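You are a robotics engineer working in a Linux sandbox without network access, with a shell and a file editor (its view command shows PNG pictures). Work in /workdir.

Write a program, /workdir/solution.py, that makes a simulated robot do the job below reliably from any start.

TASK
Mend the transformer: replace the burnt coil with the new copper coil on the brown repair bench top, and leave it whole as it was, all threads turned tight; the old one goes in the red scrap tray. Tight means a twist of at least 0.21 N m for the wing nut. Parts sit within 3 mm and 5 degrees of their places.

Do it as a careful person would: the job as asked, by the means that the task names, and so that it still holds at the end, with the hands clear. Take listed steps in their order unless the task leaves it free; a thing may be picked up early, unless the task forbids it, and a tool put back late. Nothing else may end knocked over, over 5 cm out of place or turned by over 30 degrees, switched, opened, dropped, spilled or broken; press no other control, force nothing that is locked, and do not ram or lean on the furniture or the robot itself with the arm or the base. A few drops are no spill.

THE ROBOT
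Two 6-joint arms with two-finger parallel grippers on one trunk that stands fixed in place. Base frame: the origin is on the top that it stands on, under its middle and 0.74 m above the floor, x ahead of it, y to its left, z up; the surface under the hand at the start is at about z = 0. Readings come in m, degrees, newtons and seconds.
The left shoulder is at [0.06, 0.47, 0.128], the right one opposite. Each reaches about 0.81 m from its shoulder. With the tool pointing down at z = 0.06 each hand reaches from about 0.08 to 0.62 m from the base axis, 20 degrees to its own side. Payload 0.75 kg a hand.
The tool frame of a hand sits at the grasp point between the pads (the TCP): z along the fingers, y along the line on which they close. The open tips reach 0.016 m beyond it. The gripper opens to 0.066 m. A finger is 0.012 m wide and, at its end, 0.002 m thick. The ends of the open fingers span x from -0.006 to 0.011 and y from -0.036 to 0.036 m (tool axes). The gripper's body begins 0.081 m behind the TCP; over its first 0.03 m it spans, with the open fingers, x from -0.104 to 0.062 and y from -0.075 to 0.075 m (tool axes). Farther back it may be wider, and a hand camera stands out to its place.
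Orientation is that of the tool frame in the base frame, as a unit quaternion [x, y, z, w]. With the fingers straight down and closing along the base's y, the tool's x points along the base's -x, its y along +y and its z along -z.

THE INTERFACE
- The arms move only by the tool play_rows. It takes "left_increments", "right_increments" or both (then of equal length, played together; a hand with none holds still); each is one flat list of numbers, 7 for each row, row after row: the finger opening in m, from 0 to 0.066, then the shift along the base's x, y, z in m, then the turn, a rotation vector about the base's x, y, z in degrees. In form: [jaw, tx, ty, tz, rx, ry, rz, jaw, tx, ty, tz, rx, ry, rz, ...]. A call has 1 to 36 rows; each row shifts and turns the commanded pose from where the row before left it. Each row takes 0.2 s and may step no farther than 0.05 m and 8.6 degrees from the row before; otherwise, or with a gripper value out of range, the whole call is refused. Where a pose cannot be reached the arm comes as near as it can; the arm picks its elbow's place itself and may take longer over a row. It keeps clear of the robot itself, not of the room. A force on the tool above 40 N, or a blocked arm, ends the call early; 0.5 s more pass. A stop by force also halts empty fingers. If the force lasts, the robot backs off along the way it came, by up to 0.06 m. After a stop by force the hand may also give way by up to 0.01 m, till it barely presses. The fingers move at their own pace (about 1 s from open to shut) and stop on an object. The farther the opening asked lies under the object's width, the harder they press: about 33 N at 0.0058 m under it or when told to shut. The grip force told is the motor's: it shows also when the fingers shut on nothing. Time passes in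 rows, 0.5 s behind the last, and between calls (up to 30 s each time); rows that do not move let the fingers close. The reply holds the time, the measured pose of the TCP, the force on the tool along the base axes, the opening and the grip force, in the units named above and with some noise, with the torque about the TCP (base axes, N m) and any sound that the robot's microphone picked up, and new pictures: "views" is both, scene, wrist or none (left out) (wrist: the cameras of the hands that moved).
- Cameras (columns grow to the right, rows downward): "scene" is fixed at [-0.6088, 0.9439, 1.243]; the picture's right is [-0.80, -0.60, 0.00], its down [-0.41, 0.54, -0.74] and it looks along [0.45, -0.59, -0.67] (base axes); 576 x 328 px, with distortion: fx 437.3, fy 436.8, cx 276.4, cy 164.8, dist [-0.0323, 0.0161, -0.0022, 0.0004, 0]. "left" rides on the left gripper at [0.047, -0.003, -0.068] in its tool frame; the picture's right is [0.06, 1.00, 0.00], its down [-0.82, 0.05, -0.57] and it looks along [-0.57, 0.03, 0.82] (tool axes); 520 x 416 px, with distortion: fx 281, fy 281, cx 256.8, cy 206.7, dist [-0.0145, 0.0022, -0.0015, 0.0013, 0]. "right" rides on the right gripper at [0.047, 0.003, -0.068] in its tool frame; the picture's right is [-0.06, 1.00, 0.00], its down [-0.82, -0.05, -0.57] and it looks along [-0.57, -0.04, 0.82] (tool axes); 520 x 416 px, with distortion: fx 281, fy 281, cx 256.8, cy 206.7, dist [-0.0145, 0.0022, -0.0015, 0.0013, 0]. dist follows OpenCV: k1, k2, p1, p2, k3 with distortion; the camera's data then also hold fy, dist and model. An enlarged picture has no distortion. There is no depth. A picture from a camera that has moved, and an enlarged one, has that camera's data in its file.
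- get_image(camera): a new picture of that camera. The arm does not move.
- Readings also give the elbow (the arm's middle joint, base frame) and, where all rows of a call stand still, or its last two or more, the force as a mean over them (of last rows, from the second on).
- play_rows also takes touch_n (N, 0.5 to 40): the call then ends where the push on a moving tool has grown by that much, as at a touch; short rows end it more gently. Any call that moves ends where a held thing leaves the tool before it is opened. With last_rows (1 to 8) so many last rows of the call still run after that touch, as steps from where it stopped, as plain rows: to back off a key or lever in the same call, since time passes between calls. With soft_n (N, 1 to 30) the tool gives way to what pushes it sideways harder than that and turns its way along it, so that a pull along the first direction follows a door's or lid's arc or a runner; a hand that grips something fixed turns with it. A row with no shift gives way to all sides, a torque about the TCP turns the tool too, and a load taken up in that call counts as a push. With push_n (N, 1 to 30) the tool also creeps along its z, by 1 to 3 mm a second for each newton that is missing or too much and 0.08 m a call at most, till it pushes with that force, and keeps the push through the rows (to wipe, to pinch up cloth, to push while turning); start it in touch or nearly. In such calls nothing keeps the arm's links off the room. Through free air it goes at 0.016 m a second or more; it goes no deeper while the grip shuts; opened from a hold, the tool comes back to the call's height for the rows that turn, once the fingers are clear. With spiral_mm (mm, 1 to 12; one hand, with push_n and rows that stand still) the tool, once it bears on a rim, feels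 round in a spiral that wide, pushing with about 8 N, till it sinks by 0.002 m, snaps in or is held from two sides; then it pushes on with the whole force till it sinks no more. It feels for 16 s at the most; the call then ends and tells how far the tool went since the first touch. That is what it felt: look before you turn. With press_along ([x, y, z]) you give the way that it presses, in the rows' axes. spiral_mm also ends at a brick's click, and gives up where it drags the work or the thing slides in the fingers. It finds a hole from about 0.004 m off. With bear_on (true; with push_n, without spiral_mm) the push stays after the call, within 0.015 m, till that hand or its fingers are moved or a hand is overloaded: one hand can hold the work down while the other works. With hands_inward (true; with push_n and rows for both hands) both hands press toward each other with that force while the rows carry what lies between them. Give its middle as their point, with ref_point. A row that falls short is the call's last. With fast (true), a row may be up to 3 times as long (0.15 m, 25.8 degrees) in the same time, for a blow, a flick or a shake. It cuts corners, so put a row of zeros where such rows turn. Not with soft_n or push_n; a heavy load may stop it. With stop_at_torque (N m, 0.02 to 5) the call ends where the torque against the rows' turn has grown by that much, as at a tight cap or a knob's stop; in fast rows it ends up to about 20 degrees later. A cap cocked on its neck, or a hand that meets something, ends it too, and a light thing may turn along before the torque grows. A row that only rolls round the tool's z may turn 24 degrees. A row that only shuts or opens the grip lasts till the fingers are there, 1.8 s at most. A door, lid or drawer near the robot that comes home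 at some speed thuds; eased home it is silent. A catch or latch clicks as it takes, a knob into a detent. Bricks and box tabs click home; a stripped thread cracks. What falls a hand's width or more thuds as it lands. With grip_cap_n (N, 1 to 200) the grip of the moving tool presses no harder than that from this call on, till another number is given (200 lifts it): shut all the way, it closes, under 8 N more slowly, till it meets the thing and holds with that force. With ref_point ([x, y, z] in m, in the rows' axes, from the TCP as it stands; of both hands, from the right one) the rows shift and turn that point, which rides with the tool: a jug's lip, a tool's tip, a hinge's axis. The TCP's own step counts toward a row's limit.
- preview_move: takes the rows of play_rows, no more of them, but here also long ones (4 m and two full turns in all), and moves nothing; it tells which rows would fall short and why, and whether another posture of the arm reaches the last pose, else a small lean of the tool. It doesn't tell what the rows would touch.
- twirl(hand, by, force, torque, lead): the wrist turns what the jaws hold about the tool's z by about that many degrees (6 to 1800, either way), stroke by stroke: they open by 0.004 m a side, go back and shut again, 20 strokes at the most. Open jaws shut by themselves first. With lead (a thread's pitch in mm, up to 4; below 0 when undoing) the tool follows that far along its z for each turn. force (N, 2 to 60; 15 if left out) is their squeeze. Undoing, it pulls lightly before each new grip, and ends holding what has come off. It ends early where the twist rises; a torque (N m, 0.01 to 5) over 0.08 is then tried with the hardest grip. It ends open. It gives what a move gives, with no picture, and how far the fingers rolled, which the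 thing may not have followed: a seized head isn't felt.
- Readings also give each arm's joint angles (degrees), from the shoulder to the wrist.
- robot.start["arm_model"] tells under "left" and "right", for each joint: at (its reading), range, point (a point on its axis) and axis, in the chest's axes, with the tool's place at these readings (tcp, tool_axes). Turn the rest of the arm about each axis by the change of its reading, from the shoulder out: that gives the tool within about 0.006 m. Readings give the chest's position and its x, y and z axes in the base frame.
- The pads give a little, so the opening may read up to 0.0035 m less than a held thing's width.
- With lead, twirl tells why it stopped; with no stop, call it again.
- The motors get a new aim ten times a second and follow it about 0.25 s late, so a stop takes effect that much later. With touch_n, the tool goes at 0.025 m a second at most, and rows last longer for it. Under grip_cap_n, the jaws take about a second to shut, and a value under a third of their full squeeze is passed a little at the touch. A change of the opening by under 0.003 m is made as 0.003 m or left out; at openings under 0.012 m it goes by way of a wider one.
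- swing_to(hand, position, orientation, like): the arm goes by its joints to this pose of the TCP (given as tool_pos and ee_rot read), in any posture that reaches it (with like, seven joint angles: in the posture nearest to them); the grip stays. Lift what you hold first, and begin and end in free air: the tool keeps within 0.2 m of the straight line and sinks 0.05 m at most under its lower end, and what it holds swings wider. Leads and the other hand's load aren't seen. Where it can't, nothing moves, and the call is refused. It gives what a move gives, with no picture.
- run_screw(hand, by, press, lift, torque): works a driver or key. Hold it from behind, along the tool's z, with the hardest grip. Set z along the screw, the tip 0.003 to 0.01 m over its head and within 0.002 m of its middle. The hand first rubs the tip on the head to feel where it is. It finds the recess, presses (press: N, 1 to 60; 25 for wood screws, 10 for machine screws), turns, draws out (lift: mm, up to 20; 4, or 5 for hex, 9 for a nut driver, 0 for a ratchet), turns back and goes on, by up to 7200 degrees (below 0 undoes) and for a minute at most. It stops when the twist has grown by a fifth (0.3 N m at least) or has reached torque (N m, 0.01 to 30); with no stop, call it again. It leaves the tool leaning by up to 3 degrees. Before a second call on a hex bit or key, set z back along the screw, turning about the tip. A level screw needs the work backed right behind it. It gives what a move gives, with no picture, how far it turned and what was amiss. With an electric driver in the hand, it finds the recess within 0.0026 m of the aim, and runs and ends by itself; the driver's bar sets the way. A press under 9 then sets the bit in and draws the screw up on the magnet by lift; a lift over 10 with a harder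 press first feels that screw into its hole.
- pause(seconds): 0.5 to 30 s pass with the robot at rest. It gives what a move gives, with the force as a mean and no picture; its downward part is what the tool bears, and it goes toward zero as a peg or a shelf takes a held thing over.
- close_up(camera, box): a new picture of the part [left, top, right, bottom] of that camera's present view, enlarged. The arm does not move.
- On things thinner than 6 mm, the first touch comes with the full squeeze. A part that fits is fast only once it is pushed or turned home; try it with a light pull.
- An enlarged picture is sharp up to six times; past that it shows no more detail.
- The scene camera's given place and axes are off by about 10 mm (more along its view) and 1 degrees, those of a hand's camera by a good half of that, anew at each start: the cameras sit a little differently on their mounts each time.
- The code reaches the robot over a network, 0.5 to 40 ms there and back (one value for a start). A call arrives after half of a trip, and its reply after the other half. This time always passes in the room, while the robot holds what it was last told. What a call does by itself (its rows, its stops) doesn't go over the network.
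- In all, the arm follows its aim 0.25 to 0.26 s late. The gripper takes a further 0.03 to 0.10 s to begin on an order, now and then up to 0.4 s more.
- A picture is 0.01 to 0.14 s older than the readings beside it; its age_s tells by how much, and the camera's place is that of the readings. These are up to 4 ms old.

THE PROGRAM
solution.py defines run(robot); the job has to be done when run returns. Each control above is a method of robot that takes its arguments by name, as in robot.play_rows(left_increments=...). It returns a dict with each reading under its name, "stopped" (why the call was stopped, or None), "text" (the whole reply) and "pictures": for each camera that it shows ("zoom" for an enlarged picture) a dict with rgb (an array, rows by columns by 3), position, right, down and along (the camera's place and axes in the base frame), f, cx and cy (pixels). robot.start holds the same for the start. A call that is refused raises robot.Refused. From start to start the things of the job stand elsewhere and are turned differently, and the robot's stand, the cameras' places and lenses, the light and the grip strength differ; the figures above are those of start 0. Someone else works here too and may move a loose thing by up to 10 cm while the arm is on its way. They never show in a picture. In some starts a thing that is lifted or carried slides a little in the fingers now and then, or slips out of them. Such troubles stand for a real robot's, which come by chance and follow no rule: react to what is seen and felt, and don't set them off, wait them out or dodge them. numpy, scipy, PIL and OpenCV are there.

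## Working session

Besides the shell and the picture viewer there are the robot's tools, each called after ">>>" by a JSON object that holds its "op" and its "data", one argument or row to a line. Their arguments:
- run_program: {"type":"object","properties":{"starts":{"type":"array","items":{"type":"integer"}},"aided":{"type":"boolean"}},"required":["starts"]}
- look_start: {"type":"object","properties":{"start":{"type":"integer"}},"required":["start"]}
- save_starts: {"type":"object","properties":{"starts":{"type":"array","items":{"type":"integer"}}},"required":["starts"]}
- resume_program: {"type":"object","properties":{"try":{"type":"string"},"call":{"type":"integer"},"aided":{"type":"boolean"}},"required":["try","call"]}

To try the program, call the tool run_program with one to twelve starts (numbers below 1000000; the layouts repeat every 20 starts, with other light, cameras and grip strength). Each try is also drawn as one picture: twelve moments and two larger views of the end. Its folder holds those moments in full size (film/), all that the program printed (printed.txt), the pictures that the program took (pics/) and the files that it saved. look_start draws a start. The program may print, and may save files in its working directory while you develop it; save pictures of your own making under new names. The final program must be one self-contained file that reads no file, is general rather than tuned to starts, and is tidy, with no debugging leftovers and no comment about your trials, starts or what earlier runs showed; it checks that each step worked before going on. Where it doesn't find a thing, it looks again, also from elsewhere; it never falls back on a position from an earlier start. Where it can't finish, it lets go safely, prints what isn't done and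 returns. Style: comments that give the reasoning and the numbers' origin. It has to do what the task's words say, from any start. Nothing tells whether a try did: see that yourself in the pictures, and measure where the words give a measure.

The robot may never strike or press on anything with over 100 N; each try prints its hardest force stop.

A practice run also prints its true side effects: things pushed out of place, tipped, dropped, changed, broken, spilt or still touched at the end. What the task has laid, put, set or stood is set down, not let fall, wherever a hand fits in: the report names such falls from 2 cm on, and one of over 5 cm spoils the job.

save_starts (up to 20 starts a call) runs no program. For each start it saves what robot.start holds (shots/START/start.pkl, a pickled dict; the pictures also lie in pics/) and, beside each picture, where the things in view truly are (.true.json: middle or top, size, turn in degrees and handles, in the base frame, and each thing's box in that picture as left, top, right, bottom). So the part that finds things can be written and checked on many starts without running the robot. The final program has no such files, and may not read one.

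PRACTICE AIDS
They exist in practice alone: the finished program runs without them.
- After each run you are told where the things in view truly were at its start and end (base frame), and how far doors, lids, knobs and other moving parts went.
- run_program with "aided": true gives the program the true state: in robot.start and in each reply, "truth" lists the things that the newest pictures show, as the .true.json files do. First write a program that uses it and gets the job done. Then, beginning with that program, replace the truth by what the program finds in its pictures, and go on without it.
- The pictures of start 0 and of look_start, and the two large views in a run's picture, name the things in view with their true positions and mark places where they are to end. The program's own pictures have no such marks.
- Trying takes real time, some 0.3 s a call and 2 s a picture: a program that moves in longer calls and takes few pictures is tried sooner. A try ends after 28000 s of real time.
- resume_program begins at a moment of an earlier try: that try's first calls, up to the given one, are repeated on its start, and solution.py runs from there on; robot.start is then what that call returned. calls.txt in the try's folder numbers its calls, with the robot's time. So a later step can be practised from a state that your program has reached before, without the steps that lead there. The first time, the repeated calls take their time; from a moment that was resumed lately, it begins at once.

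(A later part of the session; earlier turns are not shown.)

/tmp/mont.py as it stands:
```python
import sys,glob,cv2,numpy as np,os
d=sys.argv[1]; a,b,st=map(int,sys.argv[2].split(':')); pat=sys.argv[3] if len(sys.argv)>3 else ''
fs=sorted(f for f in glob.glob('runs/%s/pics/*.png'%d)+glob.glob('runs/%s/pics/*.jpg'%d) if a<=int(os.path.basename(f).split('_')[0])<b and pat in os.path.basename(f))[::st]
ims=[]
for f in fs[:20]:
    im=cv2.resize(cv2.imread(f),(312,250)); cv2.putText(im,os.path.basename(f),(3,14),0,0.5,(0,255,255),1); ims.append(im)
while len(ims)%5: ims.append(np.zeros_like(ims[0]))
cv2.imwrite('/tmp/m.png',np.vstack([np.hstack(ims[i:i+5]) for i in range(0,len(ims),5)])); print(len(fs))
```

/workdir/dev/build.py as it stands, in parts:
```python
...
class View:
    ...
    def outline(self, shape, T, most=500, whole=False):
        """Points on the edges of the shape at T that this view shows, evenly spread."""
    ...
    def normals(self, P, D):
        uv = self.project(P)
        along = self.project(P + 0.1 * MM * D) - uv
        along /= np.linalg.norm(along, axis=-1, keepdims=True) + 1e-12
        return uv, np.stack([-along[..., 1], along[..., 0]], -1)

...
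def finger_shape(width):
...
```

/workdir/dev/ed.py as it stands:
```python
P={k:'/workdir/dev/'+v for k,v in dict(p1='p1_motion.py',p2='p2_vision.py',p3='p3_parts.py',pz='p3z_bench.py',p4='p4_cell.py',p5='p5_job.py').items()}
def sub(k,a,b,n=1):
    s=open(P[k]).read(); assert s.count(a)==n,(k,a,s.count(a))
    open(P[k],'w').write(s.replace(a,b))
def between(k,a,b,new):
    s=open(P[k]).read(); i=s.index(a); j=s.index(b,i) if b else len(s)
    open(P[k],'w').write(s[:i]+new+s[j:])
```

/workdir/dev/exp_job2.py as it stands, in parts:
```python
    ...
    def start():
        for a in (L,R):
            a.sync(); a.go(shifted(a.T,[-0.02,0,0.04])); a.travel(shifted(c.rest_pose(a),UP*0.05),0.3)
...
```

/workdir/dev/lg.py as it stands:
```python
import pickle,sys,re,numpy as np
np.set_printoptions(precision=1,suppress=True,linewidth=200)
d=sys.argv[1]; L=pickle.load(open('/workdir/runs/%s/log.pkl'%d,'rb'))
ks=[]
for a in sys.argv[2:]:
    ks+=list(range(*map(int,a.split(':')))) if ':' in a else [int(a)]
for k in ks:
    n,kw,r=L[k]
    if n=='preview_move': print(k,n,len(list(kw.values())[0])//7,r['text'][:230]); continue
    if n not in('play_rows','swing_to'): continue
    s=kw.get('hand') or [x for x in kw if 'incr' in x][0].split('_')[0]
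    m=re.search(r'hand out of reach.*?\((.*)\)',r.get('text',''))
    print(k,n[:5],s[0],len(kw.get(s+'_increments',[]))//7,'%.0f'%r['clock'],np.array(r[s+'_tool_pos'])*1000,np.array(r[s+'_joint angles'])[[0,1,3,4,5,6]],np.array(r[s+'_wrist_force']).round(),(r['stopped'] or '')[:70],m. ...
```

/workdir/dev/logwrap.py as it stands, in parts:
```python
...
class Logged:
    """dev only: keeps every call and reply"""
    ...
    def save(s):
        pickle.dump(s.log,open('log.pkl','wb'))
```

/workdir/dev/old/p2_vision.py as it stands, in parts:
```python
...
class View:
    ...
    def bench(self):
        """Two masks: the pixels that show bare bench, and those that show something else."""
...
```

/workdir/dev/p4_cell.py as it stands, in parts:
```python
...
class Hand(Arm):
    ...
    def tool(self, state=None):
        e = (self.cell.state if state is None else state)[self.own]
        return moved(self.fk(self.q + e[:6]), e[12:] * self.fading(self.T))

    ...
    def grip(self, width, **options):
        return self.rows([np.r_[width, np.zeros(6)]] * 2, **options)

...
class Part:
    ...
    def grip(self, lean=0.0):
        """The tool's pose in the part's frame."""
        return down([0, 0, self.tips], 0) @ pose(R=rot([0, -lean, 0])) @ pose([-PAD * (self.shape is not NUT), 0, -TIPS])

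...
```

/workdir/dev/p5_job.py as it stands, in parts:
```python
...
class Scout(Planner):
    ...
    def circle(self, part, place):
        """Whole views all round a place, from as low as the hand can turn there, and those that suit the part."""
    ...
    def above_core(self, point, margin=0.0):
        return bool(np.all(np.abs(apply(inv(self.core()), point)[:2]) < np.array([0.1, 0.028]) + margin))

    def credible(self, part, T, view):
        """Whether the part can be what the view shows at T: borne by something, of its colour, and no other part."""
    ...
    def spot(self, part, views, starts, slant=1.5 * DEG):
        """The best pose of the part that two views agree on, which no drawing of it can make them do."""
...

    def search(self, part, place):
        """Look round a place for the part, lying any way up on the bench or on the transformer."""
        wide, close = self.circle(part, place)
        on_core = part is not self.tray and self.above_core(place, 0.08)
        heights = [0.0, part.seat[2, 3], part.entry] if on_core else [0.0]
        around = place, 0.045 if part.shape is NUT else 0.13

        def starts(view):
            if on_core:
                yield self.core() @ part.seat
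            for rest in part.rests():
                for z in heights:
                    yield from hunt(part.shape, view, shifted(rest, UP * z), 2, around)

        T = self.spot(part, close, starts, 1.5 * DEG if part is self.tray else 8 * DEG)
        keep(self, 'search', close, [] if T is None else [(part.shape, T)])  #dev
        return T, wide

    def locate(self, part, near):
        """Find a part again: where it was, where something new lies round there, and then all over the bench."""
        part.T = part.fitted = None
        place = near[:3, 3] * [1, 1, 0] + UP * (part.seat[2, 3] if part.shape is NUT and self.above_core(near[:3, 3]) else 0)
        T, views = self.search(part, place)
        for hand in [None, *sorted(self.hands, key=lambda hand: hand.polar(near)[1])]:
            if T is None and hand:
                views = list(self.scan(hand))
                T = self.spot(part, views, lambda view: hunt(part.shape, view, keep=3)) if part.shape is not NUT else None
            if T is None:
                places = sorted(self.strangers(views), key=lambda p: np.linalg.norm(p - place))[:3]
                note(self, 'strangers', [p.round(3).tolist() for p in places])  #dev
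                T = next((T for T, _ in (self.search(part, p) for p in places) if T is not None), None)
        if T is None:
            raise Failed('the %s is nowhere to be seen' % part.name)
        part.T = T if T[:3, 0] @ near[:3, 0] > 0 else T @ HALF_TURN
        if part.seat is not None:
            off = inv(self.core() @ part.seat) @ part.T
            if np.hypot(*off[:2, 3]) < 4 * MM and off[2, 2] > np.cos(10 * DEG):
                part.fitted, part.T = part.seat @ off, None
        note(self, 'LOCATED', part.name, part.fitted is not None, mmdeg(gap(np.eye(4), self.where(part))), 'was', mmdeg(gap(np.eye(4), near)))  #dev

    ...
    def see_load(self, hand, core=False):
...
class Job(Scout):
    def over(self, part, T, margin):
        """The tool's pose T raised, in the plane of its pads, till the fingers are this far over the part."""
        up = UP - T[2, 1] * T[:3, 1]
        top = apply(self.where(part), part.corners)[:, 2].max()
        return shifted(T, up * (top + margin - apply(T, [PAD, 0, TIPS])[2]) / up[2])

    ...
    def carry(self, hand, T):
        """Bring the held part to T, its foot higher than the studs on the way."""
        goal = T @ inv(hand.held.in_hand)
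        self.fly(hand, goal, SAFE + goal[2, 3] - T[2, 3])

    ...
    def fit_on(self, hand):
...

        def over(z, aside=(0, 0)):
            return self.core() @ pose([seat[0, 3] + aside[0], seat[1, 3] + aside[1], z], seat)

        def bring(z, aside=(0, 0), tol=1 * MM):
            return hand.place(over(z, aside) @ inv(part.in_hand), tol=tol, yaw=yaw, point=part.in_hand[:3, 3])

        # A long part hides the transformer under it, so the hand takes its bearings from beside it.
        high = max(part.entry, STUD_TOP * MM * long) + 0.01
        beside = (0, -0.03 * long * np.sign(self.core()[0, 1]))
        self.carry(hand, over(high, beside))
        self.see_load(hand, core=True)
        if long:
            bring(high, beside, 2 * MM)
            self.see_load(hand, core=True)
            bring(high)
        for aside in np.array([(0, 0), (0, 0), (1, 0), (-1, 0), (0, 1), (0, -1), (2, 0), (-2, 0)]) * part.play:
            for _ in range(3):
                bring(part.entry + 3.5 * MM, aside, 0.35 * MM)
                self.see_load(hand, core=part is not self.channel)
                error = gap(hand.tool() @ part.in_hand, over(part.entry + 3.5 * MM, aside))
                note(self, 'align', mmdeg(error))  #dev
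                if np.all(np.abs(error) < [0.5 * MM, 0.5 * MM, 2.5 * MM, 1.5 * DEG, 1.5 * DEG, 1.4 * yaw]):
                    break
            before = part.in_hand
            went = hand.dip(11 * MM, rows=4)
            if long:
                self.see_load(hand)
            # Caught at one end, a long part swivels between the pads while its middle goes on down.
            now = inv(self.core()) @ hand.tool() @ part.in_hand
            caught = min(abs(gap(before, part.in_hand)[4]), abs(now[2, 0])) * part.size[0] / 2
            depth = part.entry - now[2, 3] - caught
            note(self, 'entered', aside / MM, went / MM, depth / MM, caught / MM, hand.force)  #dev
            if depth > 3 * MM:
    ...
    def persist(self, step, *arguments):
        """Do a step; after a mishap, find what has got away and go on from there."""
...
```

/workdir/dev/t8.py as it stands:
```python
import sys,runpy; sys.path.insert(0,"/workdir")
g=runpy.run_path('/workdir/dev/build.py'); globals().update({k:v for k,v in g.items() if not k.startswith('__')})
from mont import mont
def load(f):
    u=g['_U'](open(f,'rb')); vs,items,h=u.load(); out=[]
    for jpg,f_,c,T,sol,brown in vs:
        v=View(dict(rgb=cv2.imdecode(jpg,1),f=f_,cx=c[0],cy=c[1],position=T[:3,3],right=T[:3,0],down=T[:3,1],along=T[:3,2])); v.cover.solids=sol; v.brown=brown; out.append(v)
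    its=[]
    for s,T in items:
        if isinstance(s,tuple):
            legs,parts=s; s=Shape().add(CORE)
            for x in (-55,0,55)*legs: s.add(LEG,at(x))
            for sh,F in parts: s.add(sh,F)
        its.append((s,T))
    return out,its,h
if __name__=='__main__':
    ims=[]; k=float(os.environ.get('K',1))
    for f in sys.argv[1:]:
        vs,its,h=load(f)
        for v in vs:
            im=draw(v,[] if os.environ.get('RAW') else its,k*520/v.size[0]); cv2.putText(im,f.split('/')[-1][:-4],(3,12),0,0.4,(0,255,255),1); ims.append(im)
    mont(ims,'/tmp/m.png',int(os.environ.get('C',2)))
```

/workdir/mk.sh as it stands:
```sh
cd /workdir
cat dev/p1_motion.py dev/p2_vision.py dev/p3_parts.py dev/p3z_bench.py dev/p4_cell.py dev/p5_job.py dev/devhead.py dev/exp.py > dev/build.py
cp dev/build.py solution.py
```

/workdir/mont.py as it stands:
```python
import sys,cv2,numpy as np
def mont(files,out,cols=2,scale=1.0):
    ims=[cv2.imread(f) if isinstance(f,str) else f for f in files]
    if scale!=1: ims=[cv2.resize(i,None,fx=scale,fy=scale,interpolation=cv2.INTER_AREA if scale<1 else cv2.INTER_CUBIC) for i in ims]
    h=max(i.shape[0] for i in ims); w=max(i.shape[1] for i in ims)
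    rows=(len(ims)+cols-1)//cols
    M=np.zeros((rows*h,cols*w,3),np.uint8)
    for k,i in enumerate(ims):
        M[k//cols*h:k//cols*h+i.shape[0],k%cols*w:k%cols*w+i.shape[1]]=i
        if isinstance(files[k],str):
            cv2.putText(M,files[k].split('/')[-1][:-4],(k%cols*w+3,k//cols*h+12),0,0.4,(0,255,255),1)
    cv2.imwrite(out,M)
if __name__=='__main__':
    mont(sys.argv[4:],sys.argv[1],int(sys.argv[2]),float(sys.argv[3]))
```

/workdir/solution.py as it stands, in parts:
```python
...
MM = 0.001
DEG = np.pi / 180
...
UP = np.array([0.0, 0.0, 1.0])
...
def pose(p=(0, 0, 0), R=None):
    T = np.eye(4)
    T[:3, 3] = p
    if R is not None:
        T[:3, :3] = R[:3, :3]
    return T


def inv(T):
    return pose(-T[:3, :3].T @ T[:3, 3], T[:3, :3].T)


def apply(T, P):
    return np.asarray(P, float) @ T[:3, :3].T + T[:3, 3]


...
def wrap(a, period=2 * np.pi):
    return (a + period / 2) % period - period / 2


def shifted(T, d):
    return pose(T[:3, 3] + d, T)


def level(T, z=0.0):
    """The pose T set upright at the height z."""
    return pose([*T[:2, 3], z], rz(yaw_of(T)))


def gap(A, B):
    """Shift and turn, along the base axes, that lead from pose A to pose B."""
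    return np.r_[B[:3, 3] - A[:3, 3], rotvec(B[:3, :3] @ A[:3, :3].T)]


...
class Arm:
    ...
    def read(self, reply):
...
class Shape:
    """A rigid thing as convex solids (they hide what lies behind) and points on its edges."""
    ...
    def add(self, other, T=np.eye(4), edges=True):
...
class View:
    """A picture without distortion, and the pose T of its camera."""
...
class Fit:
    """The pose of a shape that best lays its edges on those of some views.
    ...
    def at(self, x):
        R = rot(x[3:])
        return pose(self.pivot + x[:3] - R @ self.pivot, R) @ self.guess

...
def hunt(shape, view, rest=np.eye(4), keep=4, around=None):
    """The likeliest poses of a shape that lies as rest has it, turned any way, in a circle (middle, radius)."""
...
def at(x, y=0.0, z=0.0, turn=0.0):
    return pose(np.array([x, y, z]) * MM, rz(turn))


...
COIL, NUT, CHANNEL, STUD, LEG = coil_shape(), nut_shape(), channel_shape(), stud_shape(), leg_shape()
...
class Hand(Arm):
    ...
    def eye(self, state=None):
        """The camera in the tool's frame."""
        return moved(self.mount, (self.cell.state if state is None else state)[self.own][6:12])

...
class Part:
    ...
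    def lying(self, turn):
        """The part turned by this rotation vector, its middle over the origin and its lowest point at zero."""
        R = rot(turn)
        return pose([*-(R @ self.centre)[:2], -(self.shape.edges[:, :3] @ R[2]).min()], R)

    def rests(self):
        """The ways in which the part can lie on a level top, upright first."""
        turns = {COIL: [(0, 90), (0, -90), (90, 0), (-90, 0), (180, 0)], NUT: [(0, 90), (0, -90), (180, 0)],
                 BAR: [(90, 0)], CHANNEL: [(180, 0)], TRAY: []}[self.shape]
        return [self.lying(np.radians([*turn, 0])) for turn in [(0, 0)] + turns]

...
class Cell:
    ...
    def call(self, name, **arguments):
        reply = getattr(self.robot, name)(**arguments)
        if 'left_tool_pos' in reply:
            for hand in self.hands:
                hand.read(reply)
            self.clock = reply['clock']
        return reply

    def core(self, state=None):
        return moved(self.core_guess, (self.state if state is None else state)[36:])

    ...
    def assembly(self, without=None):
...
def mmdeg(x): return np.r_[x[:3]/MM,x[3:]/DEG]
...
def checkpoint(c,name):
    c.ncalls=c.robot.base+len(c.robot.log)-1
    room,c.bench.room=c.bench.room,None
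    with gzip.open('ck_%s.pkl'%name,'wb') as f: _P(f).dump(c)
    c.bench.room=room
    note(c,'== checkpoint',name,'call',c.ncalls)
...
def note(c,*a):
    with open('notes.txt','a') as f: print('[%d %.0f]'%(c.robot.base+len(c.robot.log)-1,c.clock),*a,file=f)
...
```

View /tmp/m.png

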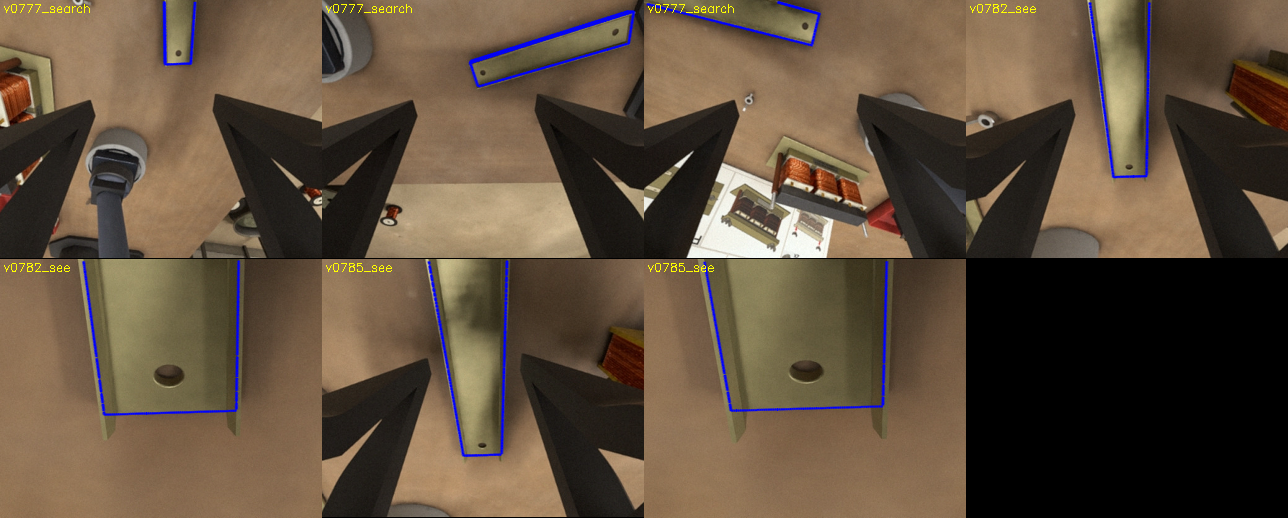

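```bash
cd /workdir/dev; cat > /tmp/e1.py <<'EOF'
from ed import *
sub('p5', """        def over(z, aside=(0, 0)):
            return self.core() @ pose([seat[0, 3] + aside[0], seat[1, 3] + aside[1], z], seat)

        def bring(z, aside=(0, 0), tol=1 * MM):
            return hand.place(over(z, aside) @ inv(part.in_hand), tol=tol, yaw=yaw, point=part.in_hand[:3, 3])
""", """        def over(z, aside=(0, 0), turn=0.0):
            return self.core() @ pose([seat[0, 3] + aside[0], seat[1, 3] + aside[1], z], seat) @ at(0, turn=turn)

        def bring(z, aside=(0, 0), tol=1 * MM, turn=0.0):
            return hand.place(over(z, aside, turn) @ inv(part.in_hand), tol=tol, yaw=yaw + abs(turn) / 10, point=part.in_hand[:3, 3])
""")
between('p5', "        beside = (0, -0.03", "        for aside in np.array([(0, 0), (0, 0)", """        mode = getattr(self, 'mode', 1)
        beside = (0, -0.03 * long * np.sign(self.core()[0, 1]) * (mode == 0))
        cross = long * 30 * DEG * (mode > 0)
        self.carry(hand, over(high, beside, cross))
        self.see_load(hand, core=True)
        if long:
            bring(high, beside, 2 * MM, cross * (1 if mode == 2 else -1))
            self.see_load(hand, core=True)
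            bring(high)
""")
sub('p5', """            before = part.in_hand
            went""", """            getattr(self, 'probe', lambda *a: 0)(hand, part, aside)  #dev
            before = part.in_hand
            went""")
sub('p5', """    def search(self, part, place):
        \"\"\"Look round a place for the part, lying any way up on the bench or on the transformer.\"\"\"
        wide, close = self.circle(part, place)
        on_core = part is not self.tray and self.above_core(place, 0.08)
        heights = [0.0, part.seat[2, 3], part.entry] if on_core else [0.0]
        around = place, 0.045 if part.shape is NUT else 0.13

        def starts(view):
            if on_core:
                yield self.core() @ part.seat
            for rest in part.rests():
                for z in heights:
                    yield from hunt(part.shape, view, shifted(rest, UP * z), 2, around)

        T = self.spot(part, close, starts, 1.5 * DEG if part is self.tray else 8 * DEG)
""", """    def perched(self, part, views, near):
        \"\"\"The pose of a part that has fallen from near into its seat or, at any slant, on the transformer's top.\"\"\"
        for view in views:
            view.cover = Shape().add(view.cover).add(self.assembly(), self.core(), edges=False)
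        if part.long:
            top, steps, turns = 88, [(0, 0), (0, 18), (0, -18)], [(roll, 0) for roll in (0, 30, -30, 60, -60, 90, -90)]
        else:
            top, steps = 70, [(0, 0), (25, 0), (-25, 0)]
            turns = [(0, 0)] + [(a * turn, b * turn) for turn in (25, 55, 90) for a, b in ((0, 1), (0, -1), (1, 0), (-1, 0))]
        guesses = [self.core() @ part.seat] + [level(near) @ at(*step, top) @ part.lying(np.radians([*turn, 0]))
                                               for step in steps for turn in turns]
        axes = np.kron(np.eye(2), level(near)[:3, :3])
        spread = np.r_[9 * MM, 9 * MM, 8 * MM, 13 * DEG, 4 * DEG if part.long else 13 * DEG, 6 * DEG]
        match, found = 0.55, None
        for T in guesses:
            fit = Fit(part.shape, views, T, axes * spread ** 2 @ axes.T, apply(T, part.centre)).search()
            if fit.match > match and fit.count > 500 and any(self.credible(part, fit.T, view) for view in views):
                match, found = fit.match, fit.T
                note(self, '   perched %.2f n%d' % (fit.match, fit.count), mmdeg(gap(np.eye(4), inv(self.core()) @ fit.T)))  #dev
            if match > 0.7:
                break
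        return found

    def search(self, part, near):
        \"\"\"Look round the pose near for the part, lying any way up on the transformer or on the bench.\"\"\"
        on_core = part is not self.tray and self.above_core(near[:3, 3], 0.08)
        # Only a nut is small enough to lie flat anywhere on the transformer.
        heights = [0.0, part.seat[2, 3]] if on_core and part.shape is NUT else [0.0]
        place = np.r_[near[:2, 3], heights[-1] * self.above_core(near[:3, 3])]
        wide, close = self.circle(part, place)

        def starts(view):
            if heights[-1]:
                yield self.core() @ part.seat
            for rest in part.rests():
                for z in heights:
                    yield from hunt(part.shape, view, shifted(rest, UP * z), 2, (place, 0.045 if part.shape is NUT else 0.13))

        T = self.perched(part, close, near) if on_core and part.shape is not NUT else None
        if T is None:
            T = self.spot(part, close, starts, 1.5 * DEG if part is self.tray else 8 * DEG)
""")
sub('p5', """        place = near[:3, 3] * [1, 1, 0] + UP * (part.seat[2, 3] if part.shape is NUT and self.above_core(near[:3, 3]) else 0)
        T, views = self.search(part, place)
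""", """        T, views = self.search(part, near)
""")
sub('p5', "key=lambda p: np.linalg.norm(p - place))[:3]", "key=lambda p: np.linalg.norm(p - near[:3, 3]))[:3]")
sub('p5', "(self.search(part, p) for p in places)", "(self.search(part, pose(p, near)) for p in places)")
EOF
PYTHONPATH=. python3 /tmp/e1.py; grep -n "mode" p5_job.py | head; python3 -c "
import json,glob
f=glob.glob('/workdir/shots/*/pics/*right*.true.json')[0]; print(open(f).read()[:500])"
cat > exp_align.py <<'EOF'

def run(robot):
    import traceback
    robot=Logged(robot)
    c=Job(robot); c.sv=View(robot.start['pictures']['scene']); c.step=0; c.clock=0
    def probe(self,hand,part,aside):
        r=c.call('get_image',camera=hand.side)
        t={t['name']:t for t in r['truth']}
        a,b=t.get(part.name),t.get('transformer core')
        if b: st['core']=b
        b=st.get('core')
        if a and b: note(c,'TRUE mode',c.mode,part.name,aside/MM,'off',((np.array(a['centre'])-b['centre'])[:2]*1000),'yaw %.2f'%(wrap((a['yaw']-b['yaw'])*DEG,np.pi)/DEG))
    st={}; Job.probe=probe
    try:
        for k,step in enumerate(c.steps()):
            c.persist(*step[1:]); c.step+=1; checkpoint(c,'%02d'%k)
            if k==4: break
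        first=int(robot.start['pictures']['left']['rgb'].sum())%3
        for k in range(6):
            c.mode=(first+k)%3
            c.persist(c.install,c.channel)
            if k<5: c.persist(c.lay_aside,c.channel)
        print('done',c.step)
    except Exception as e:
        print('step',c.step,repr(e)); note(c,traceback.format_exc())
    finally:
        robot.save()
EOF
cp exp_align.py exp.py; cd ..; sh mk.sh; python3 -c "import runpy;runpy.run_path('solution.py')"
```

```text
623:        mode = getattr(self, 'mode', 1)
624:        beside = (0, -0.03 * long * np.sign(self.core()[0, 1]) * (mode == 0))
625:        cross = long * 30 * DEG * (mode > 0)
629:            bring(high, beside, 2 * MM, cross * (1 if mode == 2 else -1))
{"time_s": 0.0, "things": [{"name": "copper coil", "centre": [0.155, 0.015, 0.056], "size": [0.046, 0.052, 0.059], "yaw": -90.0, "tilt": 0, "foot_top_z": [0.026, 0.085]}, {"name": "copper coil", "centre": [0.052, -0.159, 0.03], "size": [0.046, 0.052, 0.059], "yaw": -130.0, "tilt": 0, "foot_top_z": [0.0, 0.059]}, {"name": "copper coil", "centre": [0.155, -0.095, 0.056], "size": [0.046, 0.052, 0.059], "yaw": -90.0, "tilt": 0, "foot_top_z": [0.026, 0.085]}, {"name": "laminated bar", "centre": [0.15
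```

>>> {"op": "run_program", "data": {
  "starts": [1,4,9,12,15,17],
  "aided": true
}}

```text
start 1: the program ran to its end; ended at 969 s after 784 calls; force stops 0; side effects: none; picture: runs/047_start1/film.png
truly, at the start (base frame, m): copper coil middle [0.255, 0.065, 0.056], turned -90.0 degrees; copper coil middle [0.2, -0.216, 0.03], turned -18.0 degrees; copper coil middle [0.255, -0.045, 0.056], turned -90.0 degrees; clamp channel middle [0.255, 0.01, 0.093], turned -90.0 degrees; wing nut middle [0.255, 0.096, 0.107], turned -90.0 degrees; wing nut middle [0.255, -0.076, 0.107], turned -90.0 degrees; burnt coil middle [0.255, 0.01, 0.056], turned -90.0 degrees; red scrap tray top [0.285, 0.285, 0.004], turned -90.0 degrees; transformer core middle [0.255, 0.01, 0.057], turned -90.0 degrees; leaflet middle [0.508, 0.052, 0.133], turned -94.0 degrees; red scrap tray middle [0.285, 0.285, 0.015], turned -90.0 degrees; yellow wound tooth middle [-0.015, -0.25, 0.034], turned -84.0 degrees
truly, at the end (base frame, m): copper coil middle [0.255, 0.065, 0.056], turned -90.0 degrees; copper coil middle [0.2, -0.216, 0.03], turned -18.0 degrees; copper coil middle [0.255, -0.045, 0.056], turned -90.0 degrees; clamp channel middle [0.254, 0.01, 0.094], turned -90.0 degrees; wing nut middle [0.113, 0.115, 0.009], turned -171.0 degrees; wing nut middle [0.1, -0.12, 0.009], turned -7.0 degrees; burnt coil middle [0.255, 0.01, 0.056], turned -90.0 degrees; red scrap tray top [0.285, 0.285, 0.004], turned -90.0 degrees; transformer core middle [0.255, 0.01, 0.057], turned -90.0 degrees; leaflet middle [0.508, 0.052, 0.133], turned -94.0 degrees; yellow wound tooth middle [-0.015, -0.25, 0.034], turned -84.0 degrees; red scrap tray middle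 [0.285, 0.285, 0.015], turned -90.0 degrees
done 5

start 4: the program ran to its end; ended at 1011 s after 817 calls; force stops 0; side effects: none; picture: runs/047_start4/film.png
truly, at the start (base frame, m): copper coil middle [0.105, -0.035, 0.056], turned -90.0 degrees; copper coil middle [0.122, -0.266, 0.03], turned 55.0 degrees; copper coil middle [0.105, -0.145, 0.056], turned -90.0 degrees; clamp channel middle [0.105, -0.09, 0.093], turned -90.0 degrees; wing nut middle [0.105, -0.004, 0.107], turned -90.0 degrees; wing nut middle [0.105, -0.176, 0.107], turned -90.0 degrees; burnt coil middle [0.105, -0.09, 0.056], turned -90.0 degrees; red scrap tray top [0.135, 0.185, 0.004], turned -90.0 degrees; leaflet middle [0.305, -0.274, 0.133], turned -100.0 degrees; transformer core middle [0.105, -0.09, 0.057], turned -90.0 degrees
truly, at the end (base frame, m): copper coil middle [0.105, -0.035, 0.056], turned -90.0 degrees; copper coil middle [0.122, -0.266, 0.03], turned 55.0 degrees; copper coil middle [0.105, -0.145, 0.056], turned -90.0 degrees; clamp channel middle [0.105, -0.09, 0.094], turned -90.0 degrees; wing nut middle [-0.019, -0.226, 0.009], turned 17.0 degrees; wing nut middle [-0.038, -0.168, 0.009], turned 18.0 degrees; burnt coil middle [0.105, -0.09, 0.056], turned -90.0 degrees; red scrap tray top [0.135, 0.185, 0.004], turned -90.0 degrees; transformer core middle [0.105, -0.09, 0.057], turned -90.0 degrees; red scrap tray middle [0.135, 0.185, 0.015], turned -90.0 degrees; leaflet middle [0.305, -0.274, 0.133], turned -100.0 degrees; yellow wound tooth middle [-0.165, -0.35, 0.034], turned -84.0 degrees
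done 5

start 9: the program ran to its end; ended at 1118 s after 862 calls; force stops 0; side effects: none; picture: runs/047_start9/film.png
truly, at the start (base frame, m): copper coil middle [0.105, -0.035, 0.056], turned -90.0 degrees; copper coil middle [-0.174, -0.218, 0.03], turned -142.0 degrees; copper coil middle [0.105, -0.145, 0.056], turned -90.0 degrees; laminated bar middle [0.105, -0.09, 0.088], turned -90.0 degrees; clamp channel middle [0.105, -0.09, 0.093], turned -90.0 degrees; wing nut middle [0.105, -0.004, 0.107], turned -90.0 degrees; wing nut middle [0.105, -0.176, 0.107], turned -90.0 degrees; burnt coil middle [0.105, -0.09, 0.056], turned -90.0 degrees; red scrap tray top [0.135, 0.185, 0.004], turned -90.0 degrees; leaflet middle [0.383, -0.009, 0.133], turned -79.0 degrees
truly, at the end (base frame, m): copper coil middle [0.105, -0.035, 0.056], turned -90.0 degrees; copper coil middle [-0.174, -0.218, 0.03], turned -142.0 degrees; copper coil middle [0.105, -0.145, 0.056], turned -90.0 degrees; laminated bar middle [0.105, -0.09, 0.088], turned -90.0 degrees; clamp channel middle [0.105, -0.09, 0.094], turned -90.0 degrees; wing nut middle [-0.035, -0.168, 0.009], turned 16.0 degrees; burnt coil middle [0.105, -0.09, 0.056], turned -90.0 degrees; red scrap tray top [0.135, 0.185, 0.004], turned -90.0 degrees; transformer core middle [0.105, -0.09, 0.057], turned -90.0 degrees; red scrap tray middle [0.135, 0.185, 0.015], turned -90.0 degrees; leaflet middle [0.383, -0.009, 0.133], turned -79.0 degrees; yellow wound tooth middle [-0.165, -0.35, 0.034], turned -84.0 degrees
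done 5

start 12: the program ran to its end; ended at 958 s after 774 calls; force stops 0; side effects: none; picture: runs/047_start12/film.png
truly, at the start (base frame, m): copper coil middle [0.255, 0.115, 0.056], turned -90.0 degrees; copper coil middle [0.018, -0.11, 0.03], turned 168.0 degrees; copper coil middle [0.255, 0.005, 0.056], turned -90.0 degrees; clamp channel middle [0.255, 0.06, 0.093], turned -90.0 degrees; wing nut middle [0.255, -0.026, 0.107], turned -90.0 degrees; burnt coil middle [0.255, 0.06, 0.056], turned -90.0 degrees; red scrap tray top [0.285, 0.335, 0.004], turned -90.0 degrees; red scrap tray middle [0.285, 0.335, 0.015], turned -90.0 degrees; leaflet middle [0.484, 0.09, 0.133], turned -86.0 degrees; transformer core middle [0.255, 0.06, 0.057], turned -90.0 degrees
truly, at the end (base frame, m): copper coil middle [0.255, 0.115, 0.056], turned -90.0 degrees; copper coil middle [0.018, -0.11, 0.03], turned 168.0 degrees; copper coil middle [0.255, 0.005, 0.056], turned -90.0 degrees; clamp channel middle [0.255, 0.06, 0.094], turned -90.0 degrees; wing nut middle [0.112, 0.119, 0.009], turned -169.0 degrees; wing nut middle [0.153, -0.126, 0.009], turned -13.0 degrees; burnt coil middle [0.255, 0.06, 0.056], turned -90.0 degrees; red scrap tray top [0.285, 0.335, 0.004], turned -90.0 degrees; transformer core middle [0.255, 0.06, 0.057], turned -90.0 degrees; leaflet middle [0.484, 0.09, 0.133], turned -86.0 degrees; yellow wound tooth middle [-0.015, -0.2, 0.034], turned -84.0 degrees; red scrap tray middle [0.285, 0.335, 0.015], turned -90.0 degrees
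done 5

start 15: the program ran to its end; ended at 996 s after 783 calls; force stops 0; side effects: none; picture: runs/047_start15/film.png
truly, at the start (base frame, m): copper coil middle [0.105, 0.015, 0.056], turned -90.0 degrees; copper coil middle [0.103, -0.25, 0.03], turned -10.0 degrees; copper coil middle [0.105, -0.095, 0.056], turned -90.0 degrees; clamp channel middle [0.105, -0.04, 0.093], turned -90.0 degrees; wing nut middle [0.105, 0.046, 0.107], turned -90.0 degrees; wing nut middle [0.105, -0.126, 0.107], turned -90.0 degrees; burnt coil middle [0.105, -0.04, 0.056], turned -90.0 degrees; red scrap tray top [0.135, 0.235, 0.004], turned -90.0 degrees; leaflet middle [0.357, -0.127, 0.133], turned -92.0 degrees; red scrap tray middle [0.135, 0.235, 0.015], turned -90.0 degrees; transformer core middle [0.105, -0.04, 0.057], turned -90.0 degrees
truly, at the end (base frame, m): copper coil middle [0.105, 0.015, 0.056], turned -90.0 degrees; copper coil middle [0.103, -0.25, 0.03], turned -10.0 degrees; copper coil middle [0.105, -0.095, 0.056], turned -90.0 degrees; clamp channel middle [0.105, -0.041, 0.094], turned -90.0 degrees; wing nut middle [0.003, 0.182, 0.009], turned -10.0 degrees; wing nut middle [-0.035, -0.167, 0.009], turned 17.0 degrees; burnt coil middle [0.105, -0.04, 0.056], turned -90.0 degrees; red scrap tray top [0.135, 0.235, 0.004], turned -90.0 degrees; transformer core middle [0.105, -0.04, 0.057], turned -90.0 degrees; red scrap tray middle [0.135, 0.235, 0.015], turned -90.0 degrees; leaflet middle [0.357, -0.127, 0.133], turned -92.0 degrees
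done 5

start 17: the program ran to its end; ended at 956 s after 774 calls; force stops 0; side effects: none; picture: runs/047_start17/film.png
truly, at the start (base frame, m): copper coil middle [0.205, 0.015, 0.056], turned -90.0 degrees; copper coil middle [0.189, -0.233, 0.03], turned -156.0 degrees; copper coil middle [0.205, -0.095, 0.056], turned -90.0 degrees; laminated bar middle [0.205, -0.04, 0.088], turned -90.0 degrees; clamp channel middle [0.205, -0.04, 0.093], turned -90.0 degrees; wing nut middle [0.205, 0.046, 0.107], turned -90.0 degrees; wing nut middle [0.205, -0.126, 0.107], turned -90.0 degrees; burnt coil middle [0.205, -0.04, 0.056], turned -90.0 degrees; red scrap tray top [0.235, 0.235, 0.004], turned -90.0 degrees; leaflet middle [0.466, 0.028, 0.133], turned -99.0 degrees; transformer core middle [0.205, -0.04, 0.057], turned -90.0 degrees; red scrap tray middle [0.235, 0.235, 0.015], turned -90.0 degrees
truly, at the end (base frame, m): copper coil middle [0.205, 0.015, 0.056], turned -90.0 degrees; copper coil middle [0.189, -0.233, 0.03], turned -156.0 degrees; copper coil middle [0.205, -0.095, 0.056], turned -90.0 degrees; laminated bar middle [0.205, -0.04, 0.088], turned -90.0 degrees; clamp channel middle [0.205, -0.04, 0.094], turned -90.0 degrees; wing nut middle [0.091, 0.118, 0.009], turned -174.0 degrees; wing nut middle [0.073, -0.17, 0.009], turned 22.0 degrees; burnt coil middle [0.205, -0.04, 0.056], turned -90.0 degrees; red scrap tray top [0.235, 0.235, 0.004], turned -90.0 degrees; transformer core middle [0.205, -0.04, 0.057], turned -90.0 degrees; red scrap tray middle [0.235, 0.235, 0.015], turned -90.0 degrees; leaflet middle [0.466, 0.028, 0.133], turned -99.0 degrees; yellow wound tooth middle [-0.065, -0.3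, 0.034], turned -84.0 degrees
done 5
```

```bash
cd /workdir; cat > /tmp/al.py <<'EOF'
import sys,glob,re
for d in sorted(glob.glob('/workdir/runs/%s_*'%sys.argv[1])):
    out=[];cur=None;cores=[]
    for l in open(d+'/notes.txt'):
        if '   core' in l: cores.append(l.split()[3]+'/'+l.split()[4])
        if 'TRUE' in l:
            m=re.search(r'mode (\d).*off (.*) yaw (.*)',l)
            if cur is None: cur=[m[1],m[2].replace(' ',''),0,cores[-2:]]
        if 'entered' in l and cur: cur[2]+=1
        if 'rests' in l and cur: out.append(cur+[l.split('rests')[1].strip()]); cur=None
        if 'MISHAP' in l: out.append(l.strip())
    print(d[14:])
    for o in out: print('  ',*o) if isinstance(o,list) else print('  ',o)
EOF
python3 /tmp/al.py 047 | sed 's/  */ /g'
```

```text
047_start1
 2 [0.1.] 1 ['0.92/n76', '0.92/n75'] [ 0.8 -0.46 -0.2 0.25 0.24 0.11]
 0 [0.1.] 1 ['0.76/n122', '0.78/n118'] [-0.25 0.26 -0.57 0.29 0.17 -0.05]
 1 [0.1.] 1 ['0.92/n80', '0.87/n66'] [-0.23 -0.84 -0.3 0.51 0.07 0.06]
 2 [0.1.] 1 ['0.91/n77', '0.90/n76'] [-0.54 0.11 -0.29 0.15 -0.08 -0.02]
 0 [-1.1.] 1 ['0.76/n120', '0.77/n121'] [-0.21 -0.93 -0.43 0.25 0.01 -0.15]
 1 [0.1.] 1 ['0.88/n76', '0.86/n59'] [-0.35 -0.17 -0.51 0.64 0.27 0.04]
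047_start12
 2 [0.1.] 1 ['0.88/n81', '0.90/n78'] [ 0.25 -1.51 -0.55 0.43 0.12 -0.11]
 0 [0.0.] 1 ['0.75/n135', '0.76/n136'] [ 0.07 -1.37 -0.72 0.28 0.28 0.09]
 1 [0.1.] 1 ['0.89/n85', '0.81/n95'] [ 0.14 -0.45 -0.57 1.16 0.6 0.06]
 2 [0.1.] 1 ['0.88/n86', '0.90/n87'] [-0.03 -0.43 -0.62 0.36 0.19 0.12]
 0 [0.1.] 1 ['0.79/n136', '0.82/n99'] [-0.26 -0.64 -1.21 0.58 0.5 -0.21]
 1 [0.1.] 1 ['0.91/n81', '0.85/n84'] [ 0.07 -0.92 -0.94 0.23 0.23 -0.12]
047_start15
 1 [0.0.] 1 ['0.80/n84', '0.81/n67'] [ 0.48 0.26 -0.24 -0.13 -0.08 0.1 ]
 2 [0.0.] 1 ['0.85/n75', '0.83/n72'] [ 0.73 1.5 -0.56 -1.36 0.02 -0.05]
 0 [0.-1.] 1 ['0.83/n134', '0.82/n126'] [ 0.35 1.46 -0.99 -0.77 -0.06 0.04]
 1 [0.-1.] 1 ['0.84/n80', '0.83/n69'] [ 0.1 0.32 -0.34 -0.25 0.09 -0.1 ]
 2 [0.-1.] 1 ['0.85/n77', '0.84/n76'] [-0.03 1.2 -0.43 -0.18 0.04 0.22]
 0 [0.-1.] 1 ['0.82/n133', '0.81/n122'] [ 0.53 -0.27 -0.78 -0.56 0.03 0.16]
047_start17
 1 [0.-1.] 1 ['0.80/n70', '0.84/n91'] [ 0.82 -0.05 -0.15 -0.2 -0.08 0.1 ]
 2 [0.-1.] 1 ['0.81/n74', '0.82/n74'] [-0.03 0.5 -0.03 -0.28 0.03 0.27]
 0 [1.0.] 1 ['0.81/n123', '0.83/n160'] [ 0.91 1.2 -1.11 -0.38 -0.01 0.05]
 1 [0.-1.] 1 ['0.80/n83', '0.82/n97'] [ 0.41 1.28 -0.17 -0.08 0.14 -0.04]
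 2 [0.0.] 1 ['0.81/n73', '0.81/n62'] [ 0.27 -0.26 -0.23 -0.36 0.01 0.23]
 0 [0.-1.] 1 ['0.80/n133', '0.81/n133'] [ 0.06 0.86 -0.23 -0.55 0.26 -0.08]
047_start4
 2 [0.0.] 1 ['0.83/n105', '0.86/n102'] [-0.5 0.81 -0.36 -0.7 0.07 0.02]
 0 [0.0.] 1 ['0.89/n143', '0.87/n148'] [ 0.2 1.55 -0.71 -0.59 0.13 0.08]
 1 [0.0.] 1 ['0.84/n93', '0.77/n100'] [ 0.3 1.5 0.09 -0.46 -0.01 -0.1 ]
 2 [0.0.] 1 ['0.84/n92', '0.83/n93'] [ 0.1 0.18 0.03 -0.89 -0.02 0.2 ]
 0 [0.-1.] 1 ['0.87/n150', '0.85/n149'] [-0.32 -0.19 -0.59 -0.43 0.01 0.03]
 [762 944] MISHAP Missing install ['clamp channel']
 1 [0.0.] 1 ['0.86/n91', '0.79/n101'] [ 0.01 0.12 -0.03 -0.26 -0.02 0.14]
047_start9
 0 [0.-1.] 1 ['0.85/n131', '0.85/n144'] [-0.12 -0.23 -0.43 -1.03 0.25 -0.06]
 1 [0.-1.] 1 ['0.84/n89', '0.79/n92'] [ 0.45 0.24 0.04 -0.54 -0.04 0.1 ]
 [491 668] MISHAP Missing lay_aside ['clamp channel']
 2 [0.0.] 1 ['0.82/n87', '0.85/n90'] [-0.08 0.28 -0.45 -0.44 0.02 -0.13]
 0 [-1.-1.] 1 ['0.85/n143', '0.85/n143'] [-0.29 0.24 -0.97 -0.34 0.08 -0.07]
 1 [0.-1.] 1 ['0.87/n85', '0.81/n89'] [ 0.06 -0.77 -0.25 -0.65 0.06 -0.04]
 [748 961] MISHAP Missing lay_aside ['clamp channel']
 [810 1040] MISHAP Missing install ['clamp channel']
 2 [1.-1.] 1 ['0.85/n87', '0.84/n91'] [ 0.03 1.18 -0.33 -0.36 0.01 -0.07]
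```

```bash
cd /workdir; for s in 4 9; do grep -B3 -A14 "MISHAP" runs/047_start$s/notes.txt | grep -v " fly \|  spot" | grep "MISHAP\|GRIP\|LOCATED\|see \|perched\|ENDED\|lifted" | cut -c1-165 | sed 's/  */ /g'; done; cd runs/047_start17; grep -n "  core" notes.txt | tail -12 | cut -c1-40 | tr '\n' ' '; n=$(grep "TRUE mode 1" notes.txt | head -1 | sed 's/\[\([0-9]*\).*/\1/'); C=4 K=0.66 python3 ../../dev/t8.py $(ls v*_load.pkl | awk -v n=$n '{k=substr($0,2,4)+0; if(k<n) print}' | tail -3 | head -2)
```

```text
[761 943] ENDED stopped in row 6 (right hand): the held thing left the tool; the commanded pose is now the measured one
[762 944] GRIP 0.0258 0.1
[762 944] MISHAP Missing install ['clamp channel']
[771 956] LOCATED clamp channel False [-126.71 -213.95 -1.03 -0.76 1.8 -55.47] was [-133.6 -215.67 94.23 0.6 1.03 -52.72]
[776 966] see clamp channel 0.86 n504 (1) [-1.04 1.93 0.13 -0.14 -1.89 0.02]
[780 969] see clamp channel 0.85 n531 (1) [ 0.17 -0.33 0.27 0.11 0.05 -0.08]
[784 976] lifted None [-1.05 0.69 32.35 0.28 0.3 -0.04] F [-3.1 3.5 -1. ]
[490 667] ENDED stopped in row 5 (right hand): the held thing left the tool; the commanded pose is now the measured one
[491 668] GRIP 0.0258 0.0
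[491 668] MISHAP Missing lay_aside ['clamp channel']
[500 682] perched 0.73 n1158 [ 0.51 0.15 88.01 0.33 0.13 -0.04]
[500 682] LOCATED clamp channel True [109.49 -89.55 87.79 0.44 -0.4 -90.16] was [110.59 -86.24 174.76 1.22 0.43 -89.78]
[505 689] see clamp channel 0.81 n485 (1) [-0.42 0.96 -0.73 -0.23 0.29 0.05] off seat [-0.45 -0.27 -0.72 0.04 -0.09 0.01]
[509 692] see clamp channel 0.80 n510 (1) [-0.08 -0.14 0.27 -0.02 0.05 -0.07] off seat [-0.31 -0.35 -0.46 -0.01 -0.12 -0.06]
[513 700] lifted None [-0.06 0.97 32.08 0.13 -0.03 0.06] F [ 0.7 2.9 -3. ]
[747 960] ENDED stopped in row 5 (right hand): the held thing left the tool; the commanded pose is now the measured one
[748 961] GRIP 0.0258 0.1
[748 961] MISHAP Missing lay_aside ['clamp channel']
[757 976] perched 0.73 n1155 [-0.53 0.39 87.63 0.54 0.21 -0.02]
[757 976] LOCATED clamp channel True [110.14 -88.34 87.46 0.67 -0.52 -90.1 ] was [110.54 -84.26 168.67 1.01 -0. -89.82]
[762 982] see clamp channel 0.81 n489 (1) [-0.33 0.95 -0.29 -0.29 0.42 0.05] off seat [-1.48 0.06 -0.66 0.11 -0.08 0.03]
[766 986] see clamp channel 0.80 n510 (1) [ 0.03 -0.09 0.2 -0.02 0.13 0.02] off seat [-1.39 0.09 -0.46 -0.01 -0.1 0.05]
[770 993] lifted None [ 0.23 1.55 32.89 0.17 -0.05 0.08] F [1. 8.2 0.6]
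[809 1039] ENDED stopped in row 27 (right hand): the held thing left the tool; the commanded pose is now the measured one
[810 1040] GRIP 0.0258 0.1
[810 1040] MISHAP Missing install ['clamp channel']
[819 1056] LOCATED clamp channel False [ 271.48 -179.33 1.11 0.7 -0.83 -71.88] was [ 171.98 -202.51 291.58 0.76 -0.05 -70.33]
[824 1076] see clamp channel 0.85 n512 (1) [ 0.22 1.99 -0.56 -0.07 0.84 0.01]
[828 1080] see clamp channel 0.83 n527 (1) [ 0.59 -0.22 0.52 -0.05 -0.14 -0.09]
[832 1086] lifted None [ 0.81 1.07 32.52 0.17 -0.27 0.08] F [ 1. -0.5 -3.4]
368:[608 781]    core 0.82 n97 [-0.19 -0 379:[631 804]    core 0.74 n362 [-0.29 - 383:[636 808]    core 0.75 n447 [-0.19   385:[640 812]    core 0.75 n361 [ 0.02 - 408:[681 860]    core 0.81 n73 [ 0.51  0 410:[684 862]    core 0.81 n62 [ 0.13  0 419:[702 880]    core 0.76 n365 [-0.29 - 423:[707 884]    core 0.76 n471 [-0.16   425:[711 888]    core 0.76 n373 [ 0.07 - 449:[754 937]    core 0.80 n133 [-0.06 - 451:[756 937]    core 0.81 n133 [ 0.03 - 461:[774 956]    core 0.75 n371 [ 0.05 - 
```

View /tmp/m.png

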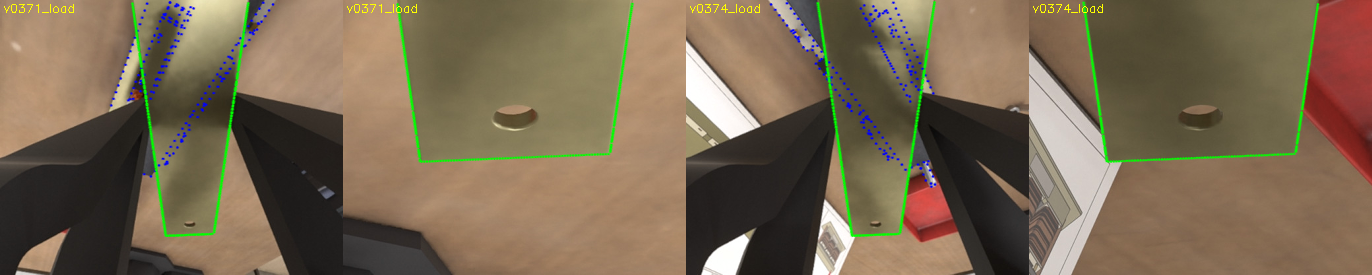

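```bash
cd /workdir; python3 dev/lg.py 047_start9 803:811 | cut -c1-200; awk -F'[][ ]' '$2>=785 && $2<=810' runs/047_start9/notes.txt | cut -c1-170 | sed 's/  */ /g' | tail -9; cat > /tmp/c8.py <<'EOF'
import sys; sys.path.insert(0,'/workdir/dev')
from c7 import *
d='/workdir/runs/047_start17'
u=g['_U'](gzip.open(d+'/ck_04.pkl','rb')); u.robot=R; c=u.load()
views,its,h=load(d+'/v0371_load.pkl'); v=views[0]; hand=c.hands[1]
eye=inv(h[0])@v.T
for part in (c.channel,c.bar):
  if part is c.bar: c.bar.fitted=None
  A=c.assembly()
  for name,ang,side in [('beside',0,30)]+[('cross',a,0) for a in (30,40,50,60,75)]:
    H=np.eye(6)*1e-3; ns=[]
    for sgn in (1,-1):
        T=c.core()@at(0,side,124,turn=ang*sgn*DEG); tool=T@part.grip()
        v.T=tool@eye; v.cover=Shape().add(finger_shape(part.size[1]),tool,edges=False).add(part.shape,T,edges=False)
        P,D=v.outline(A,c.core(),most=5000); P=apply(c.core(),P); ns.append(len(P))
        uv,n=v.normals(P,D@c.core()[:3,:3].T); depth=(P-v.T[:3,3])@v.T[:3,2]
        gg=np.c_[n*v.f,-np.sum(n*(uv-v.c),1)]/depth[:,None]@v.T[:3,:3].T
        J=np.c_[gg,np.cross(P-T[:3,3],gg)]; H+=0.3*J.T@J
    H+=np.diag(1/np.r_[[1*MM]*3,[0.3*DEG]*3]**2)
    print(part.name,name,ang,ns,mmdeg(np.sqrt(np.diag(np.linalg.inv(H)))))
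EOF
cd dev; python3 /tmp/c8.py
```

```text
803 play_ r 4 1029 [ 310.  -361.9   18. ] [ 24.    0.3 134.2  -1.1  46.4 -20.2] [-0. -1. -1.]  
804 play_ r 2 1030 [ 310.3 -362.1   18. ] [ 24.    0.3 134.2  -1.2  46.3 -20.1] [4. 1. 2.]  
805 play_ r 8 1032 [ 312.9 -362.    49.3] [ 23.9  -4.1 131.6  -1.3  52.9 -20.3] [ 2.  0. -4.]  
808 preview_move 9 every row is in reach
809 play_ r 36 1039 [ 140.7 -186.   305.4] [ 75.2 -10.   86.4  -1.6 104.5 -30.8] [-1. -2. -2.] stopped in row 27 (right hand): the held thing left the tool; the comm 
810 swing r 0 1040 [ 140.7 -186.   305.4] [ 75.2 -10.1  86.3  -1.6 104.5 -30.8] [ 0.  2. -0.]  
[796 1020] see clamp channel 0.84 n502 (1) [ 0.19 0.33 0.24 -0.16 0.07 0.15]
[800 1024] see clamp channel 0.84 n524 (1) [-0.14 -0.16 0.02 0.06 -0.1 -0.11]
[804 1030] gripped clamp channel None 0.0348 28.2 [ 0.15 -0.16 -0.36 0.05 -0.11 0.01]
[805 1032] lifted None [ 2.15 0.21 31.59 0.1 -0.38 0.13] F [ 1.9 0. -4.3]
[807 1032] load 0.75 n555 [ 0.01 -0.12 -0.22 0.13 -0.05 0.07] in hand [ 0.09 0.1 -0.14 -0.05 0.02 -0.07]
[808 1032] fly right #0 top 0.304 cost 0.5
[809 1039] ENDED stopped in row 27 (right hand): the held thing left the tool; the commanded pose is now the measured one
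[810 1040] GRIP 0.0258 0.1
[810 1040] MISHAP Missing install ['clamp channel']
clamp channel beside 0 [249, 249] [0.15 0.24 0.34 0.24 0.17 0.1 ]
clamp channel cross 30 [188, 232] [0.1  0.16 0.14 0.14 0.09 0.06]
clamp channel cross 40 [373, 279] [0.09 0.13 0.12 0.11 0.08 0.05]
clamp channel cross 50 [493, 336] [0.08 0.11 0.11 0.09 0.08 0.04]
clamp channel cross 60 [586, 584] [0.06 0.1  0.08 0.08 0.06 0.03]
clamp channel cross 75 [841, 969] [0.04 0.09 0.06 0.06 0.05 0.02]
laminated bar beside 0 [445, 445] [0.14 0.11 0.22 0.1  0.12 0.08]
laminated bar cross 30 [234, 321] [0.11 0.14 0.15 0.14 0.09 0.06]
laminated bar cross 40 [443, 442] [0.1  0.1  0.12 0.1  0.08 0.04]
laminated bar cross 50 [569, 597] [0.08 0.09 0.1  0.08 0.07 0.04]
laminated bar cross 60 [687, 872] [0.07 0.08 0.08 0.07 0.06 0.03]
laminated bar cross 75 [991, 1223] [0.05 0.07 0.06 0.06 0.05 0.02]
```

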